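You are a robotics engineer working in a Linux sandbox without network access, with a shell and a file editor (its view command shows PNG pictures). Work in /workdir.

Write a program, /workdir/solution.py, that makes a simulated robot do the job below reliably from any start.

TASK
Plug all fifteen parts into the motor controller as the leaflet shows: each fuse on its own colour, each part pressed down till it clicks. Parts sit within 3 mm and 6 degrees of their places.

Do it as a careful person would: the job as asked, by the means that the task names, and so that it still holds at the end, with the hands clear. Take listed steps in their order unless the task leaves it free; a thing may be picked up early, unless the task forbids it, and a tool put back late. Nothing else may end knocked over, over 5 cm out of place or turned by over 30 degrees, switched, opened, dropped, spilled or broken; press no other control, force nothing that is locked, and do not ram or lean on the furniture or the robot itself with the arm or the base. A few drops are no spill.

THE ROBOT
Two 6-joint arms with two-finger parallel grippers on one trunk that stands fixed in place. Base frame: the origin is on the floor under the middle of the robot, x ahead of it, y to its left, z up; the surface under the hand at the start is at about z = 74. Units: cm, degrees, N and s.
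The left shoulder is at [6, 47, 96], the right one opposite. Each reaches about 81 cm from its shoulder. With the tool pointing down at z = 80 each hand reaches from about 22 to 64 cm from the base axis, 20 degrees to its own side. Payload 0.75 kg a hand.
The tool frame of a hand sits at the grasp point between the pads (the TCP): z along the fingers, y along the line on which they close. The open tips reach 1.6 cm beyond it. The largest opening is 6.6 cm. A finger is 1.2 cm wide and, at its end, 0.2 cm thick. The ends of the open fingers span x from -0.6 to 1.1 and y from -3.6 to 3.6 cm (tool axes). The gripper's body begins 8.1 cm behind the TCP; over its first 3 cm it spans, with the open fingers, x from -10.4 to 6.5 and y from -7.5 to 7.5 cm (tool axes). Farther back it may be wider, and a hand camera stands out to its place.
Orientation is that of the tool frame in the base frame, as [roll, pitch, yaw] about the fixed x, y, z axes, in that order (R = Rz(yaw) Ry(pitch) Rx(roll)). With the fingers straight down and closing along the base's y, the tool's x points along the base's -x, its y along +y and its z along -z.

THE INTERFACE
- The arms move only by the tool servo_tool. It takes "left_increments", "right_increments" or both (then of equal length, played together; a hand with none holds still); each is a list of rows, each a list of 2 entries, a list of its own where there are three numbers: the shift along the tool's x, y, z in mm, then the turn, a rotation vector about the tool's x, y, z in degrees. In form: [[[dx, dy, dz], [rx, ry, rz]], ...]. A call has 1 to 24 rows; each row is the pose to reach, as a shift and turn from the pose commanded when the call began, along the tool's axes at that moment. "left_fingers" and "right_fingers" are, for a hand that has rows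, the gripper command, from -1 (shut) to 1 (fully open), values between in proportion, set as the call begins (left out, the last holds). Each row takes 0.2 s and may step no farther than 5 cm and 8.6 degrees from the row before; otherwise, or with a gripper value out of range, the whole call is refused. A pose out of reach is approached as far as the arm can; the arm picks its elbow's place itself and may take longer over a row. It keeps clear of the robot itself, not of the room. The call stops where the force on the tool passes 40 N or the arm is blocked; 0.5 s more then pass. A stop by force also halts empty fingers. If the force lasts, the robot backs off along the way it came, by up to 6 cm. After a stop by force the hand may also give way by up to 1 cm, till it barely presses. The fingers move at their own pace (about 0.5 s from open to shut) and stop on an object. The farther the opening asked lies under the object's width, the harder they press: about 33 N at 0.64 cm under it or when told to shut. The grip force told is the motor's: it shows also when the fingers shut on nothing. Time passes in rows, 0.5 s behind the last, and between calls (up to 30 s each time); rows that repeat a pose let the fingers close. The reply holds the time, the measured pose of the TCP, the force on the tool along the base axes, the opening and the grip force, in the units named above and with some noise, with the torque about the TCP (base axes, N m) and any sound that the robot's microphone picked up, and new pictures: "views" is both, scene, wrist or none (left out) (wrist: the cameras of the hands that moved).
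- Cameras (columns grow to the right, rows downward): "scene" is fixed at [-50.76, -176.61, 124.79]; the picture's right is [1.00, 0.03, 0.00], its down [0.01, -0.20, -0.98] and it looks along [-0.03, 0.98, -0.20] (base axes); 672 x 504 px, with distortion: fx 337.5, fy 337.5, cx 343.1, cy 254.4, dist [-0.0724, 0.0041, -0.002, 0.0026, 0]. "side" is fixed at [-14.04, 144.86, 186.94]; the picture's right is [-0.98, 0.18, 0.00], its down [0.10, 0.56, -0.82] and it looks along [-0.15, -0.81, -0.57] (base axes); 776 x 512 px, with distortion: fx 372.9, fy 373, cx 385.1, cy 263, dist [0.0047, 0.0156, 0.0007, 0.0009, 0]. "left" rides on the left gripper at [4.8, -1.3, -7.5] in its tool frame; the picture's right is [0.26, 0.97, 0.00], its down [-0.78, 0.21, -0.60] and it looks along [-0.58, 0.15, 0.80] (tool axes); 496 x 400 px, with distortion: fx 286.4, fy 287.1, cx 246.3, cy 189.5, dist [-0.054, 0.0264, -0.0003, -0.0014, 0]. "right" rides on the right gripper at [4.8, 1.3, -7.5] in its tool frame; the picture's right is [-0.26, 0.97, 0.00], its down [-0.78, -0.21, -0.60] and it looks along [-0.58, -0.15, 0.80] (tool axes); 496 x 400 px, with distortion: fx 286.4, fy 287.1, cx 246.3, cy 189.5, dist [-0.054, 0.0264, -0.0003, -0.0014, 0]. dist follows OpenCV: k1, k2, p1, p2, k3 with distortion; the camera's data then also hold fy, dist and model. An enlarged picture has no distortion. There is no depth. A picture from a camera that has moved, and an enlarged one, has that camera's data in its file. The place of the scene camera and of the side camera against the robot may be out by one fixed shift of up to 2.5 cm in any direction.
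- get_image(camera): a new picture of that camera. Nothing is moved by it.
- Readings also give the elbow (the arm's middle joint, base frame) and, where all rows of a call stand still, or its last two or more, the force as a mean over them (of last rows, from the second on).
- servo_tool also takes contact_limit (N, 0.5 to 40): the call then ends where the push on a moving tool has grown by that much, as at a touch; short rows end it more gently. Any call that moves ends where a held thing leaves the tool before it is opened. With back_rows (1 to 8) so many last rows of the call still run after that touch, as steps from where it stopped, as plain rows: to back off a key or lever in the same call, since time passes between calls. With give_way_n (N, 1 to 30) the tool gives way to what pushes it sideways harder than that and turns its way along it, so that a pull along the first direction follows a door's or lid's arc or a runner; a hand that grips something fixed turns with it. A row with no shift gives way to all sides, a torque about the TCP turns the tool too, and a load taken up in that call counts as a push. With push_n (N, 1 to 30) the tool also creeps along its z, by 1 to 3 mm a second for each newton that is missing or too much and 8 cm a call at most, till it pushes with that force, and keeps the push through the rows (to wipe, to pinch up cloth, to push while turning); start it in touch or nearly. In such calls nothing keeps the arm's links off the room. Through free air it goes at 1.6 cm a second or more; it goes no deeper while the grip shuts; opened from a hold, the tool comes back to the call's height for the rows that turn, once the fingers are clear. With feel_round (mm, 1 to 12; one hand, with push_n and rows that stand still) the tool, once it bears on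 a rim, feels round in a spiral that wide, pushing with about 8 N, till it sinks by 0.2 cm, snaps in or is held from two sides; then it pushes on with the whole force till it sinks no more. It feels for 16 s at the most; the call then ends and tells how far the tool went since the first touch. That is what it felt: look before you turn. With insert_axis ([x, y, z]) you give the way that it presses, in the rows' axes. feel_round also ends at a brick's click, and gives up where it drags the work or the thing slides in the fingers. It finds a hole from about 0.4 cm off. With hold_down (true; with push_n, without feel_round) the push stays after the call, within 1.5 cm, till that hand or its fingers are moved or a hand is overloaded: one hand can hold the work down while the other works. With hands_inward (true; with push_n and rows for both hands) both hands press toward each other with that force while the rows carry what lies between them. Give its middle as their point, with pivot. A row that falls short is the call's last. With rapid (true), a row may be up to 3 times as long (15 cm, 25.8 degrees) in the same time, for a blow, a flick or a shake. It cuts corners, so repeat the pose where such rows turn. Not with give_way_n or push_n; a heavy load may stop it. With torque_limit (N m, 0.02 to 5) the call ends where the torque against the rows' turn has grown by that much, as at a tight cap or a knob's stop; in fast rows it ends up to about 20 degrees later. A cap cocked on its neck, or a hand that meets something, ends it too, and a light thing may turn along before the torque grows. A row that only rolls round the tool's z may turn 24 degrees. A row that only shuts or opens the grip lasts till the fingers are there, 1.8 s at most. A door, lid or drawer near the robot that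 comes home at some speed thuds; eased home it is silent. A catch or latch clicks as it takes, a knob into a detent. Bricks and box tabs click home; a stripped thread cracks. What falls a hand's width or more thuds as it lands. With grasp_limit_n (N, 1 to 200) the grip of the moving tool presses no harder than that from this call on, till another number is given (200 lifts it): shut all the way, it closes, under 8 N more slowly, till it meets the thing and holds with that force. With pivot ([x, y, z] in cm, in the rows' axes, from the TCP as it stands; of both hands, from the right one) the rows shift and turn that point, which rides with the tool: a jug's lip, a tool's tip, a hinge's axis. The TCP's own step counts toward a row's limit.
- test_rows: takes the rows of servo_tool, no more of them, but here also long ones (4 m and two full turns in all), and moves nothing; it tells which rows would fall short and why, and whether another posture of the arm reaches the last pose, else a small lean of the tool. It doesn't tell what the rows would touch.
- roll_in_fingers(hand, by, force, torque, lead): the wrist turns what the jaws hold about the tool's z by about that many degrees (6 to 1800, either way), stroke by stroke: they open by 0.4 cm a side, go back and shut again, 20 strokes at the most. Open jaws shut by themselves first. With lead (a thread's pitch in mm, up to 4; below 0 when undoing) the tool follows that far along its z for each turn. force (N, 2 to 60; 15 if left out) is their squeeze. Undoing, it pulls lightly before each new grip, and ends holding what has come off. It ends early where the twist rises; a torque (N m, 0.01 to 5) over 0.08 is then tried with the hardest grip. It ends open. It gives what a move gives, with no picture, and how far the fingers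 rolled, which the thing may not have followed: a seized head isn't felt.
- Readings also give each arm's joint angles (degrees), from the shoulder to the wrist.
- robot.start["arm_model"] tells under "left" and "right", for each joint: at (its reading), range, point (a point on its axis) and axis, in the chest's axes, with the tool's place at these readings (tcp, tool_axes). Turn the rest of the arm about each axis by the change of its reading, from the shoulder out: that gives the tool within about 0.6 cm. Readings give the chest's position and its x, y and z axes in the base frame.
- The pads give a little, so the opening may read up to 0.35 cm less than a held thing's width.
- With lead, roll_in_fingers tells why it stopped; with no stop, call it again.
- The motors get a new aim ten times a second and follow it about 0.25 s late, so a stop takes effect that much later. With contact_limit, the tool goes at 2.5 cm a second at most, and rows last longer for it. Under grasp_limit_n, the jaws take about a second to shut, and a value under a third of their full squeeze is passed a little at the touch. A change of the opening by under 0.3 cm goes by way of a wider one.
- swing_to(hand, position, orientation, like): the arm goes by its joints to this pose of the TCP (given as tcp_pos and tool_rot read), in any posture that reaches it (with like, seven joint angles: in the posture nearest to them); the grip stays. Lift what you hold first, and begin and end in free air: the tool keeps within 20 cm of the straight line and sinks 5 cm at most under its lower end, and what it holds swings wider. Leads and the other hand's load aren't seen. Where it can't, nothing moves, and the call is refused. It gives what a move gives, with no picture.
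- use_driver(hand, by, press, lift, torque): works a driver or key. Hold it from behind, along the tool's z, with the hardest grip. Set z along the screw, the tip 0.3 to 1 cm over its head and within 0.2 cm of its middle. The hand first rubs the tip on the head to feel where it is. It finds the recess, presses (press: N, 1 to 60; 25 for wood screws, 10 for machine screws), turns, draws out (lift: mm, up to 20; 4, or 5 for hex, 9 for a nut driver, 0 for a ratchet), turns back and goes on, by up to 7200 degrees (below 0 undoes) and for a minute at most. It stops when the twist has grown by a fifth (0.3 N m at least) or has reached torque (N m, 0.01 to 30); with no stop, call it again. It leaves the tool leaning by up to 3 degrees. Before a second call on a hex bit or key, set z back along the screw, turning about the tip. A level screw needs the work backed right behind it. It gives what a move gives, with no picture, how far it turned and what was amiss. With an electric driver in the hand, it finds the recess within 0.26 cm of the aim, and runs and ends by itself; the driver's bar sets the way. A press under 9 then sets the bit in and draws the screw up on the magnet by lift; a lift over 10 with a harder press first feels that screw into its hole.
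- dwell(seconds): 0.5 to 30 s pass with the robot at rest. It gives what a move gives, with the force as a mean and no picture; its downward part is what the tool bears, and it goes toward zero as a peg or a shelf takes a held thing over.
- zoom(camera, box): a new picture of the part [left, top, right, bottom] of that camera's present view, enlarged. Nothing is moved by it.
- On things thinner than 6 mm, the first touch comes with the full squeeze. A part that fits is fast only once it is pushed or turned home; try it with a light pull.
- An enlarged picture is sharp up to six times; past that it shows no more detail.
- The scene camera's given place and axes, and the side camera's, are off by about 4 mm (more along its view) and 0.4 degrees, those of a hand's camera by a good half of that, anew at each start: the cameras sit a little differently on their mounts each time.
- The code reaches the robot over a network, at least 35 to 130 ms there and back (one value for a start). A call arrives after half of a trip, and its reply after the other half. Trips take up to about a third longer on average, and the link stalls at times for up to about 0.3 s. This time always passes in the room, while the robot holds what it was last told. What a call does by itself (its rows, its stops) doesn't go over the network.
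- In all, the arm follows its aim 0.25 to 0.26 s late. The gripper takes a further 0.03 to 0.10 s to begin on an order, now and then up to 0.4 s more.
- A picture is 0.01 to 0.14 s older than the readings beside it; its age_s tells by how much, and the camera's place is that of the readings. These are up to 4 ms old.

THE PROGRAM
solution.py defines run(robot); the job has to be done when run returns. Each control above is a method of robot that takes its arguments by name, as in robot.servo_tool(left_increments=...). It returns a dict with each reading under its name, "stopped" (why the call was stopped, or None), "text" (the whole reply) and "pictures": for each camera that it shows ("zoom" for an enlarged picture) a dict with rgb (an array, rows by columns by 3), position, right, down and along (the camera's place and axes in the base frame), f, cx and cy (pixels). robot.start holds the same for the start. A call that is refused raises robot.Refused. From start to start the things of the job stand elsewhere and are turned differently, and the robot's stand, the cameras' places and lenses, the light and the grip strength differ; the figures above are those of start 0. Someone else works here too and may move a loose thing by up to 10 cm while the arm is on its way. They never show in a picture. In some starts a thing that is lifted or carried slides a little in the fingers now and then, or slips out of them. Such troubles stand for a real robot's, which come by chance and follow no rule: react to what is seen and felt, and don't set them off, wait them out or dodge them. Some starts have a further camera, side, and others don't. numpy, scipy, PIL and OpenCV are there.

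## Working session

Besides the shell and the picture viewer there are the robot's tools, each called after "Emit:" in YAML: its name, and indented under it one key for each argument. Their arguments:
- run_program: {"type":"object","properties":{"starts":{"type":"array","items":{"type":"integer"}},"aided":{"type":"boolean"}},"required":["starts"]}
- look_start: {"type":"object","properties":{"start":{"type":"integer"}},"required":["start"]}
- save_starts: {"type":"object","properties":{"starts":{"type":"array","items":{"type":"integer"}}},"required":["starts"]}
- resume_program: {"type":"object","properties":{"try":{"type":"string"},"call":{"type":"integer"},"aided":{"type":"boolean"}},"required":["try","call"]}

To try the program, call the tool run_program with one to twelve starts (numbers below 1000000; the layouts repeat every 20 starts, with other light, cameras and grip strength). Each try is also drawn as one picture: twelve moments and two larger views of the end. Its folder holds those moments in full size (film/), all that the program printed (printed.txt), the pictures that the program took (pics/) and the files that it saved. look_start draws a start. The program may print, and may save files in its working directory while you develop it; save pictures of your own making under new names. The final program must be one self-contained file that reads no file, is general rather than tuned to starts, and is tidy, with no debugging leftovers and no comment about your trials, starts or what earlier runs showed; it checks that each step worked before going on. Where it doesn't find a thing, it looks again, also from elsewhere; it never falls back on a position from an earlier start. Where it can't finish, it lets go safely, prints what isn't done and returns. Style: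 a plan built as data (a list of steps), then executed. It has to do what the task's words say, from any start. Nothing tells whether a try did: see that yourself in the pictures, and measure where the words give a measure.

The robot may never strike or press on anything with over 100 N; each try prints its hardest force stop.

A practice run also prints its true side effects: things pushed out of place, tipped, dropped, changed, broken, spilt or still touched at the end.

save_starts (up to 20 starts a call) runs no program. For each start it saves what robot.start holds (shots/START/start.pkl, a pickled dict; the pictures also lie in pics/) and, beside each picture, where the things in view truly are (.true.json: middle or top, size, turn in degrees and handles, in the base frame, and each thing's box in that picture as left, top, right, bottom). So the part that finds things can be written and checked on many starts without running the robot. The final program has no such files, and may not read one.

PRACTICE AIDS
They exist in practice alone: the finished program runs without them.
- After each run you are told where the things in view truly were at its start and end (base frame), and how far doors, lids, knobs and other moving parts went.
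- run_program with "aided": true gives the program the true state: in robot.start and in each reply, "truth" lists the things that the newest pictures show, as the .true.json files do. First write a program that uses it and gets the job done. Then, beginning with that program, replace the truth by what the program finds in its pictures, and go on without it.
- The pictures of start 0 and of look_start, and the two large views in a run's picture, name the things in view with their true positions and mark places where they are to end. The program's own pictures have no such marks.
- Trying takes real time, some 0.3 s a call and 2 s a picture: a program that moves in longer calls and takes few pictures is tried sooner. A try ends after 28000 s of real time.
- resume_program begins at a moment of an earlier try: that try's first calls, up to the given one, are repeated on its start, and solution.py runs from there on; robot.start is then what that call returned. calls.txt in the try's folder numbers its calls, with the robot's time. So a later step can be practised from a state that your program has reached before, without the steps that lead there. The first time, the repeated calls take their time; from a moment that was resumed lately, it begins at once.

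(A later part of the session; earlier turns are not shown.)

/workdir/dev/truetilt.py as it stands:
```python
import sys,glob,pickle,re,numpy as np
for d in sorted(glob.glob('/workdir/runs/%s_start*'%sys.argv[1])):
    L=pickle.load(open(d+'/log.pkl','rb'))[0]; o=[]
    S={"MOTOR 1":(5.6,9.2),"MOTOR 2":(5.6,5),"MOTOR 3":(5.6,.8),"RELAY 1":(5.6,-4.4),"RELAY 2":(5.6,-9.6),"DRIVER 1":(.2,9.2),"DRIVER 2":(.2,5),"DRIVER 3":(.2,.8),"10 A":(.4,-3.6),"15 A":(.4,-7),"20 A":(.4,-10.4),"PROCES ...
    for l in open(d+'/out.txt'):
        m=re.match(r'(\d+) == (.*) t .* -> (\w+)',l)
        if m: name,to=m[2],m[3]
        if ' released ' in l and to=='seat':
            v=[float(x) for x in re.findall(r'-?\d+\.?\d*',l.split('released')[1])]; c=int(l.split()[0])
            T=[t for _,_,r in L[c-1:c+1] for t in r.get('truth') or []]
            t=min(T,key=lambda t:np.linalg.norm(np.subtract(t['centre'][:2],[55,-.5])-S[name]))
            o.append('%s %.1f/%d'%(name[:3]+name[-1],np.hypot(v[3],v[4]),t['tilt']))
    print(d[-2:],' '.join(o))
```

Emit:
run_program:
  starts: [37,38,39,40,41,42,43,44]
  aided: true

```text
start 37: the program ran to its end; ended at 1019 s after 874 calls; force stops 0; side effects: none; picture: runs/038_start37/film.png
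truly, at the start (base frame, cm): processor module middle [49.0, -24.3, 76.1], turned -90.0 degrees; display module middle [63.0, 24.5, 76.2], turned -90.0 degrees; driver module middle [56.0, 26.9, 76.4], turned -90.0 degrees; driver module middle [56.0, 21.6, 76.4], turned -90.0 degrees; driver module middle [56.0, 16.3, 76.4], turned -90.0 degrees; terminal plug middle [63.0, -17.3, 76.5], turned -90.0 degrees; terminal plug middle [63.0, -22.6, 76.5], turned -90.0 degrees; terminal plug middle [63.0, -27.9, 76.5], turned -90.0 degrees; plug-in relay middle [49.0, 25.0, 77.3], turned -90.0 degrees; plug-in relay middle [49.0, 17.5, 77.3], turned -90.0 degrees; red fuse middle [56.0, -22.6, 76.2], turned -90.0 degrees; blue fuse middle [56.0, -27.9, 76.2], turned -90.0 degrees; yellow fuse middle [56.0, -17.3, 76.2], turned -90.0 degrees; encoder knob middle [63.0, 17.0, 76.8], turned -90.0 degrees; encoder knob middle [49.0, -17.3, 76.8], turned -90.0 degrees; controller main board middle [55.0, -0.5, 76.7], turned -90.0 degrees
truly, at the end (base frame, cm): processor module middle [49.7, 7.9, 77.5], turned -91.0 degrees; display module middle [49.6, 0.4, 77.5], turned -91.0 degrees; driver module middle [54.9, 8.8, 77.7], turned -91.0 degrees; driver module middle [54.9, 4.6, 77.7], turned -91.0 degrees; driver module middle [54.8, 0.4, 77.7], turned -91.0 degrees; terminal plug middle [60.3, 8.7, 77.8], turned -91.0 degrees; terminal plug middle [60.3, 4.5, 77.8], turned -91.0 degrees; terminal plug middle [60.2, 0.3, 77.8], turned -91.0 degrees; plug-in relay middle [60.1, -4.9, 78.6], turned -90.0 degrees; plug-in relay middle [60.0, -10.1, 78.6], turned -91.0 degrees; red fuse middle [54.9, -4.0, 77.5], turned -91.0 degrees; blue fuse middle [54.9, -7.4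, 77.5], turned -91.0 degrees; yellow fuse middle [54.8, -10.8, 77.6], turned -91.0 degrees; encoder knob middle [49.5, -5.4, 78.1], turned -87.0 degrees; encoder knob middle [49.5, -10.2, 78.1], turned -96.0 degrees; small black lid middle [46.8, 35.4, 75.8], turned -90.0 degrees
All fifteen parts have clicked home.
calls 875 real 2421 cpu 128 clicks 15

start 38: the program ran to its end; ended at 996 s after 807 calls; force stops 0; side effects: none; picture: runs/038_start38/film.png
truly, at the start (base frame, cm): processor module middle [49.0, -24.3, 76.1], turned -90.0 degrees; terminal plug middle [63.0, -17.3, 76.5], turned -90.0 degrees; terminal plug middle [63.0, -22.6, 76.5], turned -90.0 degrees; terminal plug middle [63.0, -27.9, 76.5], turned -90.0 degrees; plug-in relay middle [49.0, 25.0, 77.3], turned -90.0 degrees; plug-in relay middle [49.0, 17.5, 77.3], turned -90.0 degrees; red fuse middle [56.0, -22.6, 76.2], turned -90.0 degrees; blue fuse middle [56.0, -27.9, 76.2], turned -90.0 degrees; yellow fuse middle [56.0, -17.3, 76.2], turned -90.0 degrees; encoder knob middle [49.0, -17.3, 76.8], turned -90.0 degrees; cup carrier middle [52.5, 59.5, 76.9], turned -90.0 degrees; cup practice board middle [56.0, 61.0, 75.5], turned -90.0 degrees; carrier handle middle [66.5, 59.5, 81.1], turned -90.0 degrees; small black lid middle [47.5, 44.7, 75.8], turned -90.0 degrees; small black lid middle [59.0, 45.0, 75.8], turned -90.0 degrees; controller main board middle [55.0, -0.5, 76.7], turned -90.0 degrees
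truly, at the end (base frame, cm): processor module middle [49.8, 7.9, 77.4], turned -91.0 degrees; display module middle [49.6, 0.5, 77.5], turned -91.0 degrees; driver module middle [55.0, 8.8, 77.7], turned -91.0 degrees; driver module middle [54.9, 4.6, 77.7], turned -91.0 degrees; driver module middle [54.8, 0.4, 77.7], turned -91.0 degrees; terminal plug middle [60.4, 8.7, 77.8], turned -92.0 degrees; terminal plug middle [60.3, 4.5, 77.8], turned -90.0 degrees; terminal plug middle [60.2, 0.2, 77.8], turned -91.0 degrees; plug-in relay middle [60.1, -4.9, 78.6], turned -91.0 degrees; plug-in relay middle [60.0, -10.1, 78.6], turned -92.0 degrees; red fuse middle [54.9, -4.0, 77.5], turned -91.0 degrees; blue fuse middle [54.8, -7.4, 77.5], turned -91.0 degrees; yellow fuse middle [54.7, -10.8, 77.6], turned -91.0 degrees; encoder knob middle [49.5, -5.3, 78.1], turned -92.0 degrees; encoder knob middle [49.4, -10.1, 78.1], turned -92.0 degrees; small black lid middle [46.8, 35.4, 75.8], turned -90.0 degrees
All fifteen parts have clicked home.
calls 808 real 2371 cpu 149 clicks 15

start 39: the program ran to its end; ended at 979 s after 803 calls; force stops 0; side effects: none; picture: runs/038_start39/film.png
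truly, at the start (base frame, cm): processor module middle [49.0, -24.3, 76.1], turned -90.0 degrees; display module middle [63.0, 24.5, 76.2], turned -90.0 degrees; driver module middle [56.0, 26.9, 76.4], turned -90.0 degrees; driver module middle [56.0, 21.6, 76.4], turned -90.0 degrees; driver module middle [56.0, 16.3, 76.4], turned -90.0 degrees; terminal plug middle [63.0, -17.3, 76.5], turned -90.0 degrees; terminal plug middle [63.0, -22.6, 76.5], turned -90.0 degrees; terminal plug middle [63.0, -27.9, 76.5], turned -90.0 degrees; plug-in relay middle [49.0, 25.0, 77.3], turned -90.0 degrees; plug-in relay middle [49.0, 17.5, 77.3], turned -90.0 degrees; red fuse middle [56.0, -22.6, 76.2], turned -90.0 degrees; blue fuse middle [56.0, -27.9, 76.2], turned -90.0 degrees; yellow fuse middle [56.0, -17.3, 76.2], turned -90.0 degrees; encoder knob middle [63.0, 17.0, 76.8], turned -90.0 degrees; encoder knob middle [49.0, -17.3, 76.8], turned -90.0 degrees; small black lid middle [46.8, 35.4, 75.8], turned -90.0 degrees
truly, at the end (base frame, cm): processor module middle [49.5, 7.9, 77.5], turned -91.0 degrees; display module middle [49.5, 0.5, 77.5], turned -90.0 degrees; driver module middle [54.7, 8.9, 77.7], turned -91.0 degrees; driver module middle [54.7, 4.6, 77.7], turned -91.0 degrees; driver module middle [54.7, 0.5, 77.7], turned -91.0 degrees; terminal plug middle [60.1, 8.8, 77.8], turned -91.0 degrees; terminal plug middle [60.1, 4.6, 77.8], turned -91.0 degrees; terminal plug middle [60.0, 0.4, 77.8], turned -91.0 degrees; plug-in relay middle [60.0, -4.8, 78.6], turned -91.0 degrees; plug-in relay middle [59.9, -10.0, 78.6], turned -91.0 degrees; red fuse middle [54.8, -4.0, 77.5], turned -91.0 degrees; blue fuse middle [54.7, -7.4, 77.5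], turned -91.0 degrees; yellow fuse middle [54.7, -10.8, 77.5], turned -91.0 degrees; encoder knob middle [49.4, -5.3, 78.1], turned -91.0 degrees; encoder knob middle [49.4, -10.1, 78.1], turned -90.0 degrees; small black lid middle [46.8, 35.4, 75.8], turned -90.0 degrees
All fifteen parts have clicked home.
calls 804 real 2354 cpu 188 clicks 15

start 40: the program ran to its end; ended at 985 s after 794 calls; force stops 0; side effects: none; picture: runs/038_start40/film.png
truly, at the start (base frame, cm): processor module middle [49.0, -24.3, 76.1], turned -90.0 degrees; display module middle [63.0, 24.5, 76.2], turned -90.0 degrees; driver module middle [56.0, 26.9, 76.4], turned -90.0 degrees; driver module middle [56.0, 21.6, 76.4], turned -90.0 degrees; driver module middle [56.0, 16.3, 76.4], turned -90.0 degrees; terminal plug middle [63.0, -17.3, 76.5], turned -90.0 degrees; terminal plug middle [63.0, -22.6, 76.5], turned -90.0 degrees; terminal plug middle [63.0, -27.9, 76.5], turned -90.0 degrees; plug-in relay middle [49.0, 25.0, 77.3], turned -90.0 degrees; plug-in relay middle [49.0, 17.5, 77.3], turned -90.0 degrees; red fuse middle [56.0, -22.6, 76.2], turned -90.0 degrees; blue fuse middle [56.0, -27.9, 76.2], turned -90.0 degrees; yellow fuse middle [56.0, -17.3, 76.2], turned -90.0 degrees; encoder knob middle [63.0, 17.0, 76.8], turned -90.0 degrees; encoder knob middle [49.0, -17.3, 76.8], turned -90.0 degrees; controller main board middle [55.0, -0.5, 76.7], turned -90.0 degrees
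truly, at the end (base frame, cm): processor module middle [49.8, 8.0, 77.5], turned -91.0 degrees; display module middle [49.7, 0.5, 77.6], turned -90.0 degrees; driver module middle [55.0, 8.8, 77.7], turned -91.0 degrees; driver module middle [54.9, 4.6, 77.7], turned -91.0 degrees; driver module middle [54.9, 0.4, 77.7], turned -91.0 degrees; terminal plug middle [60.4, 8.8, 77.8], turned -91.0 degrees; terminal plug middle [60.3, 4.6, 77.8], turned -91.0 degrees; terminal plug middle [60.3, 0.3, 77.8], turned -91.0 degrees; plug-in relay middle [60.2, -4.8, 78.6], turned -91.0 degrees; plug-in relay middle [60.1, -10.0, 78.6], turned -91.0 degrees; red fuse middle [55.0, -4.0, 77.6], turned -91.0 degrees; blue fuse middle [54.9, -7.4, 77.6], turned -91.0 degrees; yellow fuse middle [54.9, -10.8, 77.5], turned -91.0 degrees; encoder knob middle [49.6, -5.3, 78.1], turned -91.0 degrees; encoder knob middle [49.5, -10.1, 78.1], turned -90.0 degrees; small black lid middle [46.8, 35.4, 75.8], turned -90.0 degrees
All fifteen parts have clicked home.
calls 795 real 2244 cpu 136 clicks 15

start 41: the program ran to its end; ended at 250 s after 199 calls; force stops 10, the hardest at 40 N; side effects: ctl base is still touched; ctl terminal0 is still touched; picture: runs/038_start41/film.png
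truly, at the start (base frame, cm): processor module middle [49.0, -24.3, 76.1], turned -90.0 degrees; display module middle [63.0, 24.5, 76.2], turned -90.0 degrees; terminal plug middle [63.0, -17.3, 76.5], turned -90.0 degrees; terminal plug middle [63.0, -22.6, 76.5], turned -90.0 degrees; terminal plug middle [63.0, -27.9, 76.5], turned -90.0 degrees; plug-in relay middle [49.0, 25.0, 77.3], turned -90.0 degrees; plug-in relay middle [49.0, 17.5, 77.3], turned -90.0 degrees; red fuse middle [56.0, -22.6, 76.2], turned -90.0 degrees; blue fuse middle [56.0, -27.9, 76.2], turned -90.0 degrees; yellow fuse middle [56.0, -17.3, 76.2], turned -90.0 degrees; encoder knob middle [63.0, 17.0, 76.8], turned -90.0 degrees; encoder knob middle [49.0, -17.3, 76.8], turned -90.0 degrees; cup carrier middle [52.5, 59.5, 76.9], turned -90.0 degrees; cup practice board middle [56.0, 61.0, 75.5], turned -90.0 degrees; black patch lead middle [44.8, -44.3, 74.3]; controller main board middle [55.0, -0.5, 76.7], turned -90.0 degrees
truly, at the end (base frame, cm): processor module middle [49.0, -24.3, 76.1], turned -90.0 degrees; display module middle [63.0, 24.5, 76.2], turned -90.0 degrees; terminal plug middle [60.2, 8.4, 79.6], turned -87.0 degrees; terminal plug middle [63.0, -22.6, 76.5], turned -90.0 degrees; terminal plug middle [63.0, -27.9, 76.5], turned -90.0 degrees; plug-in relay middle [49.0, 25.0, 77.3], turned -90.0 degrees; plug-in relay middle [49.0, 17.5, 77.3], turned -90.0 degrees; red fuse middle [56.0, -22.6, 76.2], turned -90.0 degrees; blue fuse middle [56.0, -27.9, 76.2], turned -90.0 degrees; yellow fuse middle [56.0, -17.3, 76.2], turned -90.0 degrees; encoder knob middle [63.0, 17.0, 76.8], turned -90.0 degrees; encoder knob middle [49.0, -17.3, 76.8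], turned -90.0 degrees; controller main board middle [54.8, -0.8, 77.7], turned -90.0 degrees; controller kit board middle [56.0, -0.5, 75.0], turned -90.0 degrees; black patch lead middle [44.8, -44.3, 74.3]; black patch plug middle [54.9, -39.8, 74.6], turned -90.0 degrees
Not done: plug a terminal plug into MOTOR 1; plug a terminal plug into MOTOR 2; 
calls 200 real 480 cpu 25 clicks 1

start 42: the program ran to its end; ended at 984 s after 823 calls; force stops 0; side effects: none; picture: runs/038_start42/film.png
truly, at the start (base frame, cm): processor module middle [49.0, -24.3, 76.1], turned -90.0 degrees; display module middle [63.0, 24.5, 76.2], turned -90.0 degrees; terminal plug middle [63.0, -17.3, 76.5], turned -90.0 degrees; terminal plug middle [63.0, -22.6, 76.5], turned -90.0 degrees; terminal plug middle [63.0, -27.9, 76.5], turned -90.0 degrees; plug-in relay middle [49.0, 25.0, 77.3], turned -90.0 degrees; plug-in relay middle [49.0, 17.5, 77.3], turned -90.0 degrees; red fuse middle [56.0, -22.6, 76.2], turned -90.0 degrees; blue fuse middle [56.0, -27.9, 76.2], turned -90.0 degrees; yellow fuse middle [56.0, -17.3, 76.2], turned -90.0 degrees; encoder knob middle [63.0, 17.0, 76.8], turned -90.0 degrees; encoder knob middle [49.0, -17.3, 76.8], turned -90.0 degrees; cup carrier middle [52.5, 59.5, 76.9], turned -90.0 degrees; red patch lead middle [44.8, -58.8, 74.3]; cup practice board middle [56.0, 61.0, 75.5], turned -90.0 degrees; small black lid middle [47.5, 44.7, 75.8], turned -90.0 degrees
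truly, at the end (base frame, cm): processor module middle [49.6, 7.8, 77.4], turned -91.0 degrees; display module middle [49.4, 0.3, 77.5], turned -91.0 degrees; driver module middle [54.9, 8.6, 77.7], turned -92.0 degrees; driver module middle [54.7, 4.4, 77.7], turned -92.0 degrees; driver module middle [54.6, 0.2, 77.7], turned -92.0 degrees; terminal plug middle [60.2, 8.5, 77.8], turned -91.0 degrees; terminal plug middle [60.1, 4.3, 77.8], turned -90.0 degrees; terminal plug middle [60.0, 0.0, 77.8], turned -91.0 degrees; plug-in relay middle [59.9, -5.1, 78.6], turned -91.0 degrees; plug-in relay middle [59.7, -10.3, 78.6], turned -91.0 degrees; red fuse middle [54.7, -4.2, 77.6], turned -91.0 degrees; blue fuse middle [54.6, -7.6, 77.6], turned -91.0 degrees; yellow fuse middle [54.5, -11.0, 77.6], turned -91.0 degrees; encoder knob middle [49.3, -5.5, 78.1], turned -91.0 degrees; encoder knob middle [49.2, -10.3, 78.1], turned -91.0 degrees; small black lid middle [46.8, 35.4, 75.8], turned -90.0 degrees
All fifteen parts have clicked home.
calls 824 real 2262 cpu 141 clicks 15

start 43: the program ran to its end; ended at 1186 s after 955 calls; force stops 0; side effects: none; picture: runs/038_start43/film.png
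truly, at the start (base frame, cm): processor module middle [49.0, -24.3, 76.1], turned -90.0 degrees; display module middle [63.0, 24.5, 76.2], turned -90.0 degrees; driver module middle [56.0, 26.9, 76.4], turned -90.0 degrees; driver module middle [56.0, 21.6, 76.4], turned -90.0 degrees; driver module middle [56.0, 16.3, 76.4], turned -90.0 degrees; terminal plug middle [63.0, -17.3, 76.5], turned -90.0 degrees; terminal plug middle [63.0, -22.6, 76.5], turned -90.0 degrees; terminal plug middle [63.0, -27.9, 76.5], turned -90.0 degrees; plug-in relay middle [49.0, 25.0, 77.3], turned -90.0 degrees; plug-in relay middle [49.0, 17.5, 77.3], turned -90.0 degrees; red fuse middle [56.0, -22.6, 76.2], turned -90.0 degrees; blue fuse middle [56.0, -27.9, 76.2], turned -90.0 degrees; yellow fuse middle [56.0, -17.3, 76.2], turned -90.0 degrees; encoder knob middle [63.0, 17.0, 76.8], turned -90.0 degrees; encoder knob middle [49.0, -17.3, 76.8], turned -90.0 degrees; controller main board middle [55.0, -0.5, 76.7], turned -90.0 degrees
truly, at the end (base frame, cm): processor module middle [49.0, -24.3, 76.1], turned -90.0 degrees; display module middle [63.0, 24.5, 76.2], turned -90.0 degrees; driver module middle [55.1, 8.5, 77.7], turned -91.0 degrees; driver module middle [55.0, 4.3, 77.7], turned -92.0 degrees; driver module middle [54.9, 0.1, 77.7], turned -92.0 degrees; terminal plug middle [60.5, 8.4, 77.8], turned -93.0 degrees; terminal plug middle [60.4, 4.2, 77.8], turned -91.0 degrees; terminal plug middle [60.3, -0.1, 77.8], turned -91.0 degrees; plug-in relay middle [60.2, -5.2, 78.7], turned 89.0 degrees; plug-in relay middle [60.1, -10.4, 78.6], turned -91.0 degrees; red fuse middle [55.0, -4.3, 77.6], turned -91.0 degrees; blue fuse middle [54.9, -7.7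, 77.6], turned -91.0 degrees; encoder knob middle [63.0, 17.0, 76.8], turned -90.0 degrees; encoder knob middle [49.0, -17.3, 76.8], turned -90.0 degrees; small black lid middle [46.8, 35.4, 75.8], turned -90.0 degrees; small black lid middle [58.5, 35.6, 75.8], turned -90.0 degrees
Not done: plug a yellow fuse into 20 A; plug a processor into PROCESSOR; plug a 
calls 956 real 2429 cpu 166 clicks 10

start 44: the program ran to its end; ended at 875 s after 783 calls; force stops 0; side effects: none; picture: runs/038_start44/film.png
truly, at the start (base frame, cm): processor module middle [49.0, -24.3, 76.1], turned -90.0 degrees; display module middle [63.0, 24.5, 76.2], turned -90.0 degrees; driver module middle [56.0, 26.9, 76.4], turned -90.0 degrees; driver module middle [56.0, 21.6, 76.4], turned -90.0 degrees; driver module middle [56.0, 16.3, 76.4], turned -90.0 degrees; terminal plug middle [63.0, -17.3, 76.5], turned -90.0 degrees; terminal plug middle [63.0, -22.6, 76.5], turned -90.0 degrees; terminal plug middle [63.0, -27.9, 76.5], turned -90.0 degrees; plug-in relay middle [49.0, 25.0, 77.3], turned -90.0 degrees; plug-in relay middle [49.0, 17.5, 77.3], turned -90.0 degrees; red fuse middle [56.0, -22.6, 76.2], turned -90.0 degrees; blue fuse middle [56.0, -27.9, 76.2], turned -90.0 degrees; yellow fuse middle [56.0, -17.3, 76.2], turned -90.0 degrees; encoder knob middle [63.0, 17.0, 76.8], turned -90.0 degrees; encoder knob middle [49.0, -17.3, 76.8], turned -90.0 degrees; black patch lead middle [44.8, -44.3, 74.3]
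truly, at the end (base frame, cm): processor module middle [49.7, 7.9, 77.5], turned -91.0 degrees; display module middle [49.5, 0.4, 77.5], turned -90.0 degrees; driver module middle [54.9, 8.8, 77.7], turned -91.0 degrees; driver module middle [54.8, 4.6, 77.7], turned -91.0 degrees; driver module middle [54.7, 0.4, 77.7], turned -91.0 degrees; terminal plug middle [60.3, 8.7, 77.8], turned -91.0 degrees; terminal plug middle [60.2, 4.5, 77.8], turned -91.0 degrees; terminal plug middle [60.1, 0.2, 77.8], turned -91.0 degrees; plug-in relay middle [60.1, -4.9, 78.6], turned -90.0 degrees; plug-in relay middle [60.0, -10.1, 78.6], turned -91.0 degrees; red fuse middle [54.8, -4.1, 77.5], turned -91.0 degrees; blue fuse middle [54.8, -7.5, 77.6], turned -91.0 degrees; yellow fuse middle [54.7, -10.9, 77.6], turned -91.0 degrees; encoder knob middle [49.5, -5.4, 78.1], turned -92.0 degrees; encoder knob middle [49.4, -10.2, 78.1], turned -106.0 degrees; small black lid middle [46.8, 35.4, 75.8], turned -90.0 degrees
All fifteen parts have clicked home.
calls 784 real 2066 cpu 103 clicks 15
```

```bash
cd /workdir; python3 dev/truetilt.py 038; grep -n -E "While|==|released|home|entered|#" runs/038_start41/out.txt | cut -c1-260 | head -70
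```

```text
37 MOT1 0.7/1 MOT2 1.7/0 MOT3 1.1/1 REL1 0.2/0 REL2 0.4/0 DRI1 3.5/1 DRI2 3.8/1 DRI3 3.1/0 10 A 0.9/0 15 A 1.3/0 20 A 0.3/0 PROR 0.6/1 DISY 0.4/0 SPED 0.7/0 TORE 1.3/0
38 MOT1 1.2/1 MOT2 6.5/2 MOT2 5.7/1 MOT2 4.1/2 MOT3 2.1/2 REL1 0.7/0 REL2 0.8/1 DRI1 2.8/2 DRI2 3.1/1 DRI3 3.2/0 10 A 2.5/1 15 A 1.1/0 20 A 1.0/1 PROR 1.1/1 DISY 0.3/0 SPED 1.0/0 TORE 1.7/0
39 MOT1 1.6/1 MOT2 2.0/0 MOT3 0.3/0 REL1 0.5/0 REL2 0.4/0 DRI1 2.9/2 DRI2 4.1/1 DRI3 3.8/0 10 A 2.9/2 15 A 0.9/0 20 A 0.4/1 PROR 2.1/1 DISY 0.8/1 SPED 0.4/0 TORE 1.4/0
40 MOT1 0.8/0 MOT2 4.7/3 MOT3 0.9/0 REL1 0.6/1 REL2 0.4/0 DRI1 3.5/1 DRI2 4.4/1 DRI3 3.5/1 10 A 1.0/1 15 A 2.5/1 20 A 0.3/1 PROR 0.3/1 DISY 0.3/0 SPED 0.5/0 TORE 1.2/0
41 
42 MOT1 1.3/1 MOT2 3.6/1 MOT3 2.4/2 REL1 0.8/1 REL2 1.4/1 DRI1 5.0/0 DRI1 1.7/3 DRI2 4.1/0 DRI3 3.3/1 10 A 2.4/1 15 A 2.4/1 20 A 1.8/1 PROR 1.8/1 DISY 0.6/0 SPED 1.1/0 TORE 1.4/0
43 MOT1 0.7/1 MOT2 1.4/0 MOT3 1.0/1 REL1 3.2/2 REL2 0.7/1 DRI1 2.7/2 DRI2 3.9/1 DRI3 3.9/0 10 A 2.6/1 15 A 0.8/1 15 A 0.8/1
44 MOT1 1.5/1 MOT2 0.9/0 MOT3 3.1/3 REL1 0.6/0 REL2 0.8/1 DRI1 3.9/1 DRI2 4.1/0 DRI3 3.2/1 10 A 2.0/1 15 A 1.1/0 20 A 1.4/1 PROR 1.2/0 DISY 0.5/1 SPED 0.7/0 TORE 0.4/0
85:31 == MOTOR 1 t 46 r 0 30 [  8. -17.] -> mat [0. 0. 0.] c13
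133:55  released [ 1.7  0.6  0.7 -0.6 -0.5  0.2]
134:55 == MOTOR 1 t 76 l -30 35 [-11.   0.] -> seat [0. 0. 0.] c4
167:76  entered True mm [-0.2 -0.1 -0.9] rot [-1.  -0.9  0.2]
180:   # 83 servo_tool t 109.8 | heard: snap
200:While trying to plug a terminal plug into MOTOR 1: the terminal plug sits wrongly in the fingers
251:114 == MOTOR 1 t 145 l 150 35 [6. 9.] -> seat [  0.   0. 180.] c5
272:While trying to plug a terminal plug into MOTOR 1: the terminal plug is stuck
279:140 == MOTOR 1 t 177 l 150 35 [6. 9.] -> seat [  0.   0. 180.] c5
290:While trying to plug a terminal plug into MOTOR 1: the fingers did not take the terminal plug
331:166 == MOTOR 1 t 207 l -30 40 [6. 9.] -> seat [0. 0. 0.] c6
341:   # 174 servo_tool t 218.5 | stopped in row 3 (left hand): the force on the tool passed its limit at 40 N (the readings are from after the stop); the commanded pose is now the measured one
342:While trying to plug a terminal plug into MOTOR 1: stopped in row 3 (left hand): the force on the tool passed its limit at 40 N (the readings are from after the stop); the commanded pose is now the measured one
343:   # 175 servo_tool t 220.1 | stopped in row 3 (left hand): the force on the tool passed its limit at 40 N (the readings are from after the stop); the commanded pose is now the measured one
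344:While trying to plug a terminal plug into MOTOR 1: stopped in row 3 (left hand): the force on the tool passed its limit at 40 N (the readings are from after the stop); the commanded pose is now the measured one
345:   # 176 servo_tool t 221.9 | stopped in row 3 (left hand): the force on the tool passed its limit at 40 N (the readings are from after the stop); the commanded pose is now the measured one
346:While trying to plug a terminal plug into MOTOR 1: stopped in row 3 (left hand): the force on the tool passed its limit at 40 N (the readings are from after the stop); the commanded pose is now the measured one
347:   # 177 servo_tool t 223.1 | stopped in row 3 (left hand): the force on the tool passed its limit at 40 N (the readings are from after the stop); the commanded pose is now the measured one
348:While trying to plug a terminal plug into MOTOR 1: stopped in row 3 (left hand): the force on the tool passed its limit at 40 N (the readings are from after the stop); the commanded pose is now the measured one
349:   # 178 servo_tool t 224.8 | stopped in row 3 (left hand): the force on the tool passed its limit at 40 N (the readings are from after the stop); the commanded pose is now the measured one
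350:While trying to plug a terminal plug into MOTOR 1: stopped in row 3 (left hand): the force on the tool passed its limit at 40 N (the readings are from after the stop); the commanded pose is now the measured one
355:   # 183 servo_tool t 231.0 | stopped in row 4 (left hand): the force on the tool passed its limit at 40 N (the readings are from after the stop); the commanded pose is now the measured one
356:While trying to plug a terminal plug into MOTOR 1: stopped in row 4 (left hand): the force on the tool passed its limit at 40 N (the readings are from after the stop); the commanded pose is now the measured one
360:   # 187 servo_tool t 236.2 | stopped in row 3 (left hand): the force on the tool passed its limit at 40 N (the readings are from after the stop); the commanded pose is now the measured one
361:While trying to plug a terminal plug into MOTOR 1: stopped in row 3 (left hand): the force on the tool passed its limit at 40 N (the readings are from after the stop); the commanded pose is now the measured one
363:   # 189 servo_tool t 239.0 | stopped in row 3 (left hand): the force on the tool passed its limit at 40 N (the readings are from after the stop); the commanded pose is now the measured one
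364:While trying to take the hands clear: stopped in row 3 (left hand): the force on the tool passed its limit at 40 N (the readings are from after the stop); the commanded pose is now the measured one
365:   # 190 servo_tool t 240.6 | stopped in row 3 (left hand): the force on the tool passed its limit at 40 N (the readings are from after the stop); the commanded pose is now the measured one
366:While trying to take the hands clear: stopped in row 3 (left hand): the force on the tool passed its limit at 40 N (the readings are from after the stop); the commanded pose is now the measured one
373:   # 199 servo_tool t 250.1 | stopped in row 3 (left hand): the force on the tool passed its limit at 40 N (the readings are from after the stop); the commanded pose is now the measured one
374:While trying to take the hands clear: stopped in row 3 (left hand): the force on the tool passed its limit at 40 N (the readings are from after the stop); the commanded pose is now the measured one
```

```bash
cd /workdir && for s in 37 38 39 40 42 43 44; do echo "--- $s"; grep -E "While|LAID|SILENT" runs/038_start$s/out.txt | cut -c1-200; done; grep -E "==" runs/038_start43/out.txt
```

```text
--- 37
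While trying to plug a terminal plug into MOTOR 2: the terminal plug has turned in the fingers
--- 38
--- 39
While trying to plug a driver into DRIVER 3: the fingers did not take the driver
--- 40
While trying to plug a terminal plug into MOTOR 2: there is no way to get at the terminal plug
--- 42
--- 43
While trying to plug a relay into RELAY 1: the relay is not where it was
608  home False SILENT 31
While trying to plug a blue fuse into 15 A: the blue fuse has turned in the fingers
628 LAID DOWN
681  home False SILENT 31
745  home False SILENT 17
While trying to plug a yellow fuse into 20 A: the right hand cannot reach there
765 LAID DOWN
While trying to plug a yellow fuse into 20 A: the yellow fuse is not where it was
While trying to plug a yellow fuse into 20 A: the yellow fuse sits wrongly in the fingers
While trying to plug a yellow fuse into 20 A: the yellow fuse sits wrongly in the fingers
847 LAID DOWN
While trying to plug a yellow fuse into 20 A: the yellow fuse is not where it was
While trying to plug a yellow fuse into 20 A: the yellow fuse is not where it was
While trying to plug a yellow fuse into 20 A: the yellow fuse is not where it was
While trying to plug a yellow fuse into 20 A: the left hand cannot reach there
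While trying to plug a yellow fuse into 20 A: the left hand cannot reach there
While trying to plug a yellow fuse into 20 A: the left hand cannot reach there
954 LAID DOWN
--- 44
31 == MOTOR 1 t 43 r 0 30 [  8. -17.] -> mat [0. 0. 0.] c10
56 == MOTOR 1 t 74 l 0 40 [-11.  -0.] -> seat [0. 0. 0.] c2
95 == MOTOR 2 t 116 r 0 25 [  8. -22.] -> mat [0. 0. 0.] c16
121 == MOTOR 2 t 150 l 0 50 [-11.  -0.] -> seat [0. 0. 0.] c8
166 == MOTOR 3 t 198 r 0 25 [  8. -27.] -> mat [ 0.  0. 60.] c18
191 == MOTOR 3 t 231 r 30 45 [-11.   0.] -> seat [0. 0. 0.] c10
239 == RELAY 1 t 281 l 180 25 [-6. 26.] -> mat [ 0.  0. 90.] c14
264 == RELAY 1 t 313 r 0 50 [-11.  -0.] -> seat [0. 0. 0.] c6
286 == RELAY 1 t 341 r 180 -50 [-12.   6.] -> seat [0. 0. 0.] c7
328 == RELAY 2 t 390 l 0 25 [-6. 18.] -> mat [0. 0. 0.] c9
352 == RELAY 2 t 423 r 0 35 [-11.   0.] -> seat [0. 0. 0.] c1
395 == DRIVER 1 t 470 l 0 25 [ 1. 27.] -> seat [0. 0. 0.] c0
434 == DRIVER 2 t 516 l 0 35 [ 1. 22.] -> seat [0. 0. 0.] c2
468 == DRIVER 3 t 552 l 0 45 [ 1. 17.] -> seat [0. 0. 0.] c7
512 == 10 A t 602 r 0 35 [  1. -22.] -> seat [0. 0. 0.] c3
555 == 15 A t 647 r 0 25 [  1. -27.] -> seat [0. 0. 0.] c1
639 == 15 A t 740 r 0 30 [-11.  -0.] -> seat [0. 0. 0.] c0
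715 == 20 A t 830 r 0 25 [  1. -17.] -> seat [0. 0. 0.] c0
776 == 20 A t 903 r 180 -40 [-8.  1.] -> seat [0. 0. 0.] c5
798 == 20 A t 935 r 180 -45 [-8.  1.] -> seat [0. 0. 0.] c5
825 == 20 A t 980 r 0 0 held -> seat [0. 0. 0.] c3
857 == 20 A t 1027 r 0 90 [-13.  -1.] -> mat [ 67.  70. -67.] c33
879 == 20 A t 1059 r 180 -85 [-13.  -1.] -> mat [ 67.  68. -68.] c30
903 == 20 A t 1099 r 180 -85 [-13.  -1.] -> mat [ 67.  69. -67.] c31
927 == 20 A t 1140 l 0 105 [-13.  -1.] -> mat [ 67.  70. -68.] c25
```

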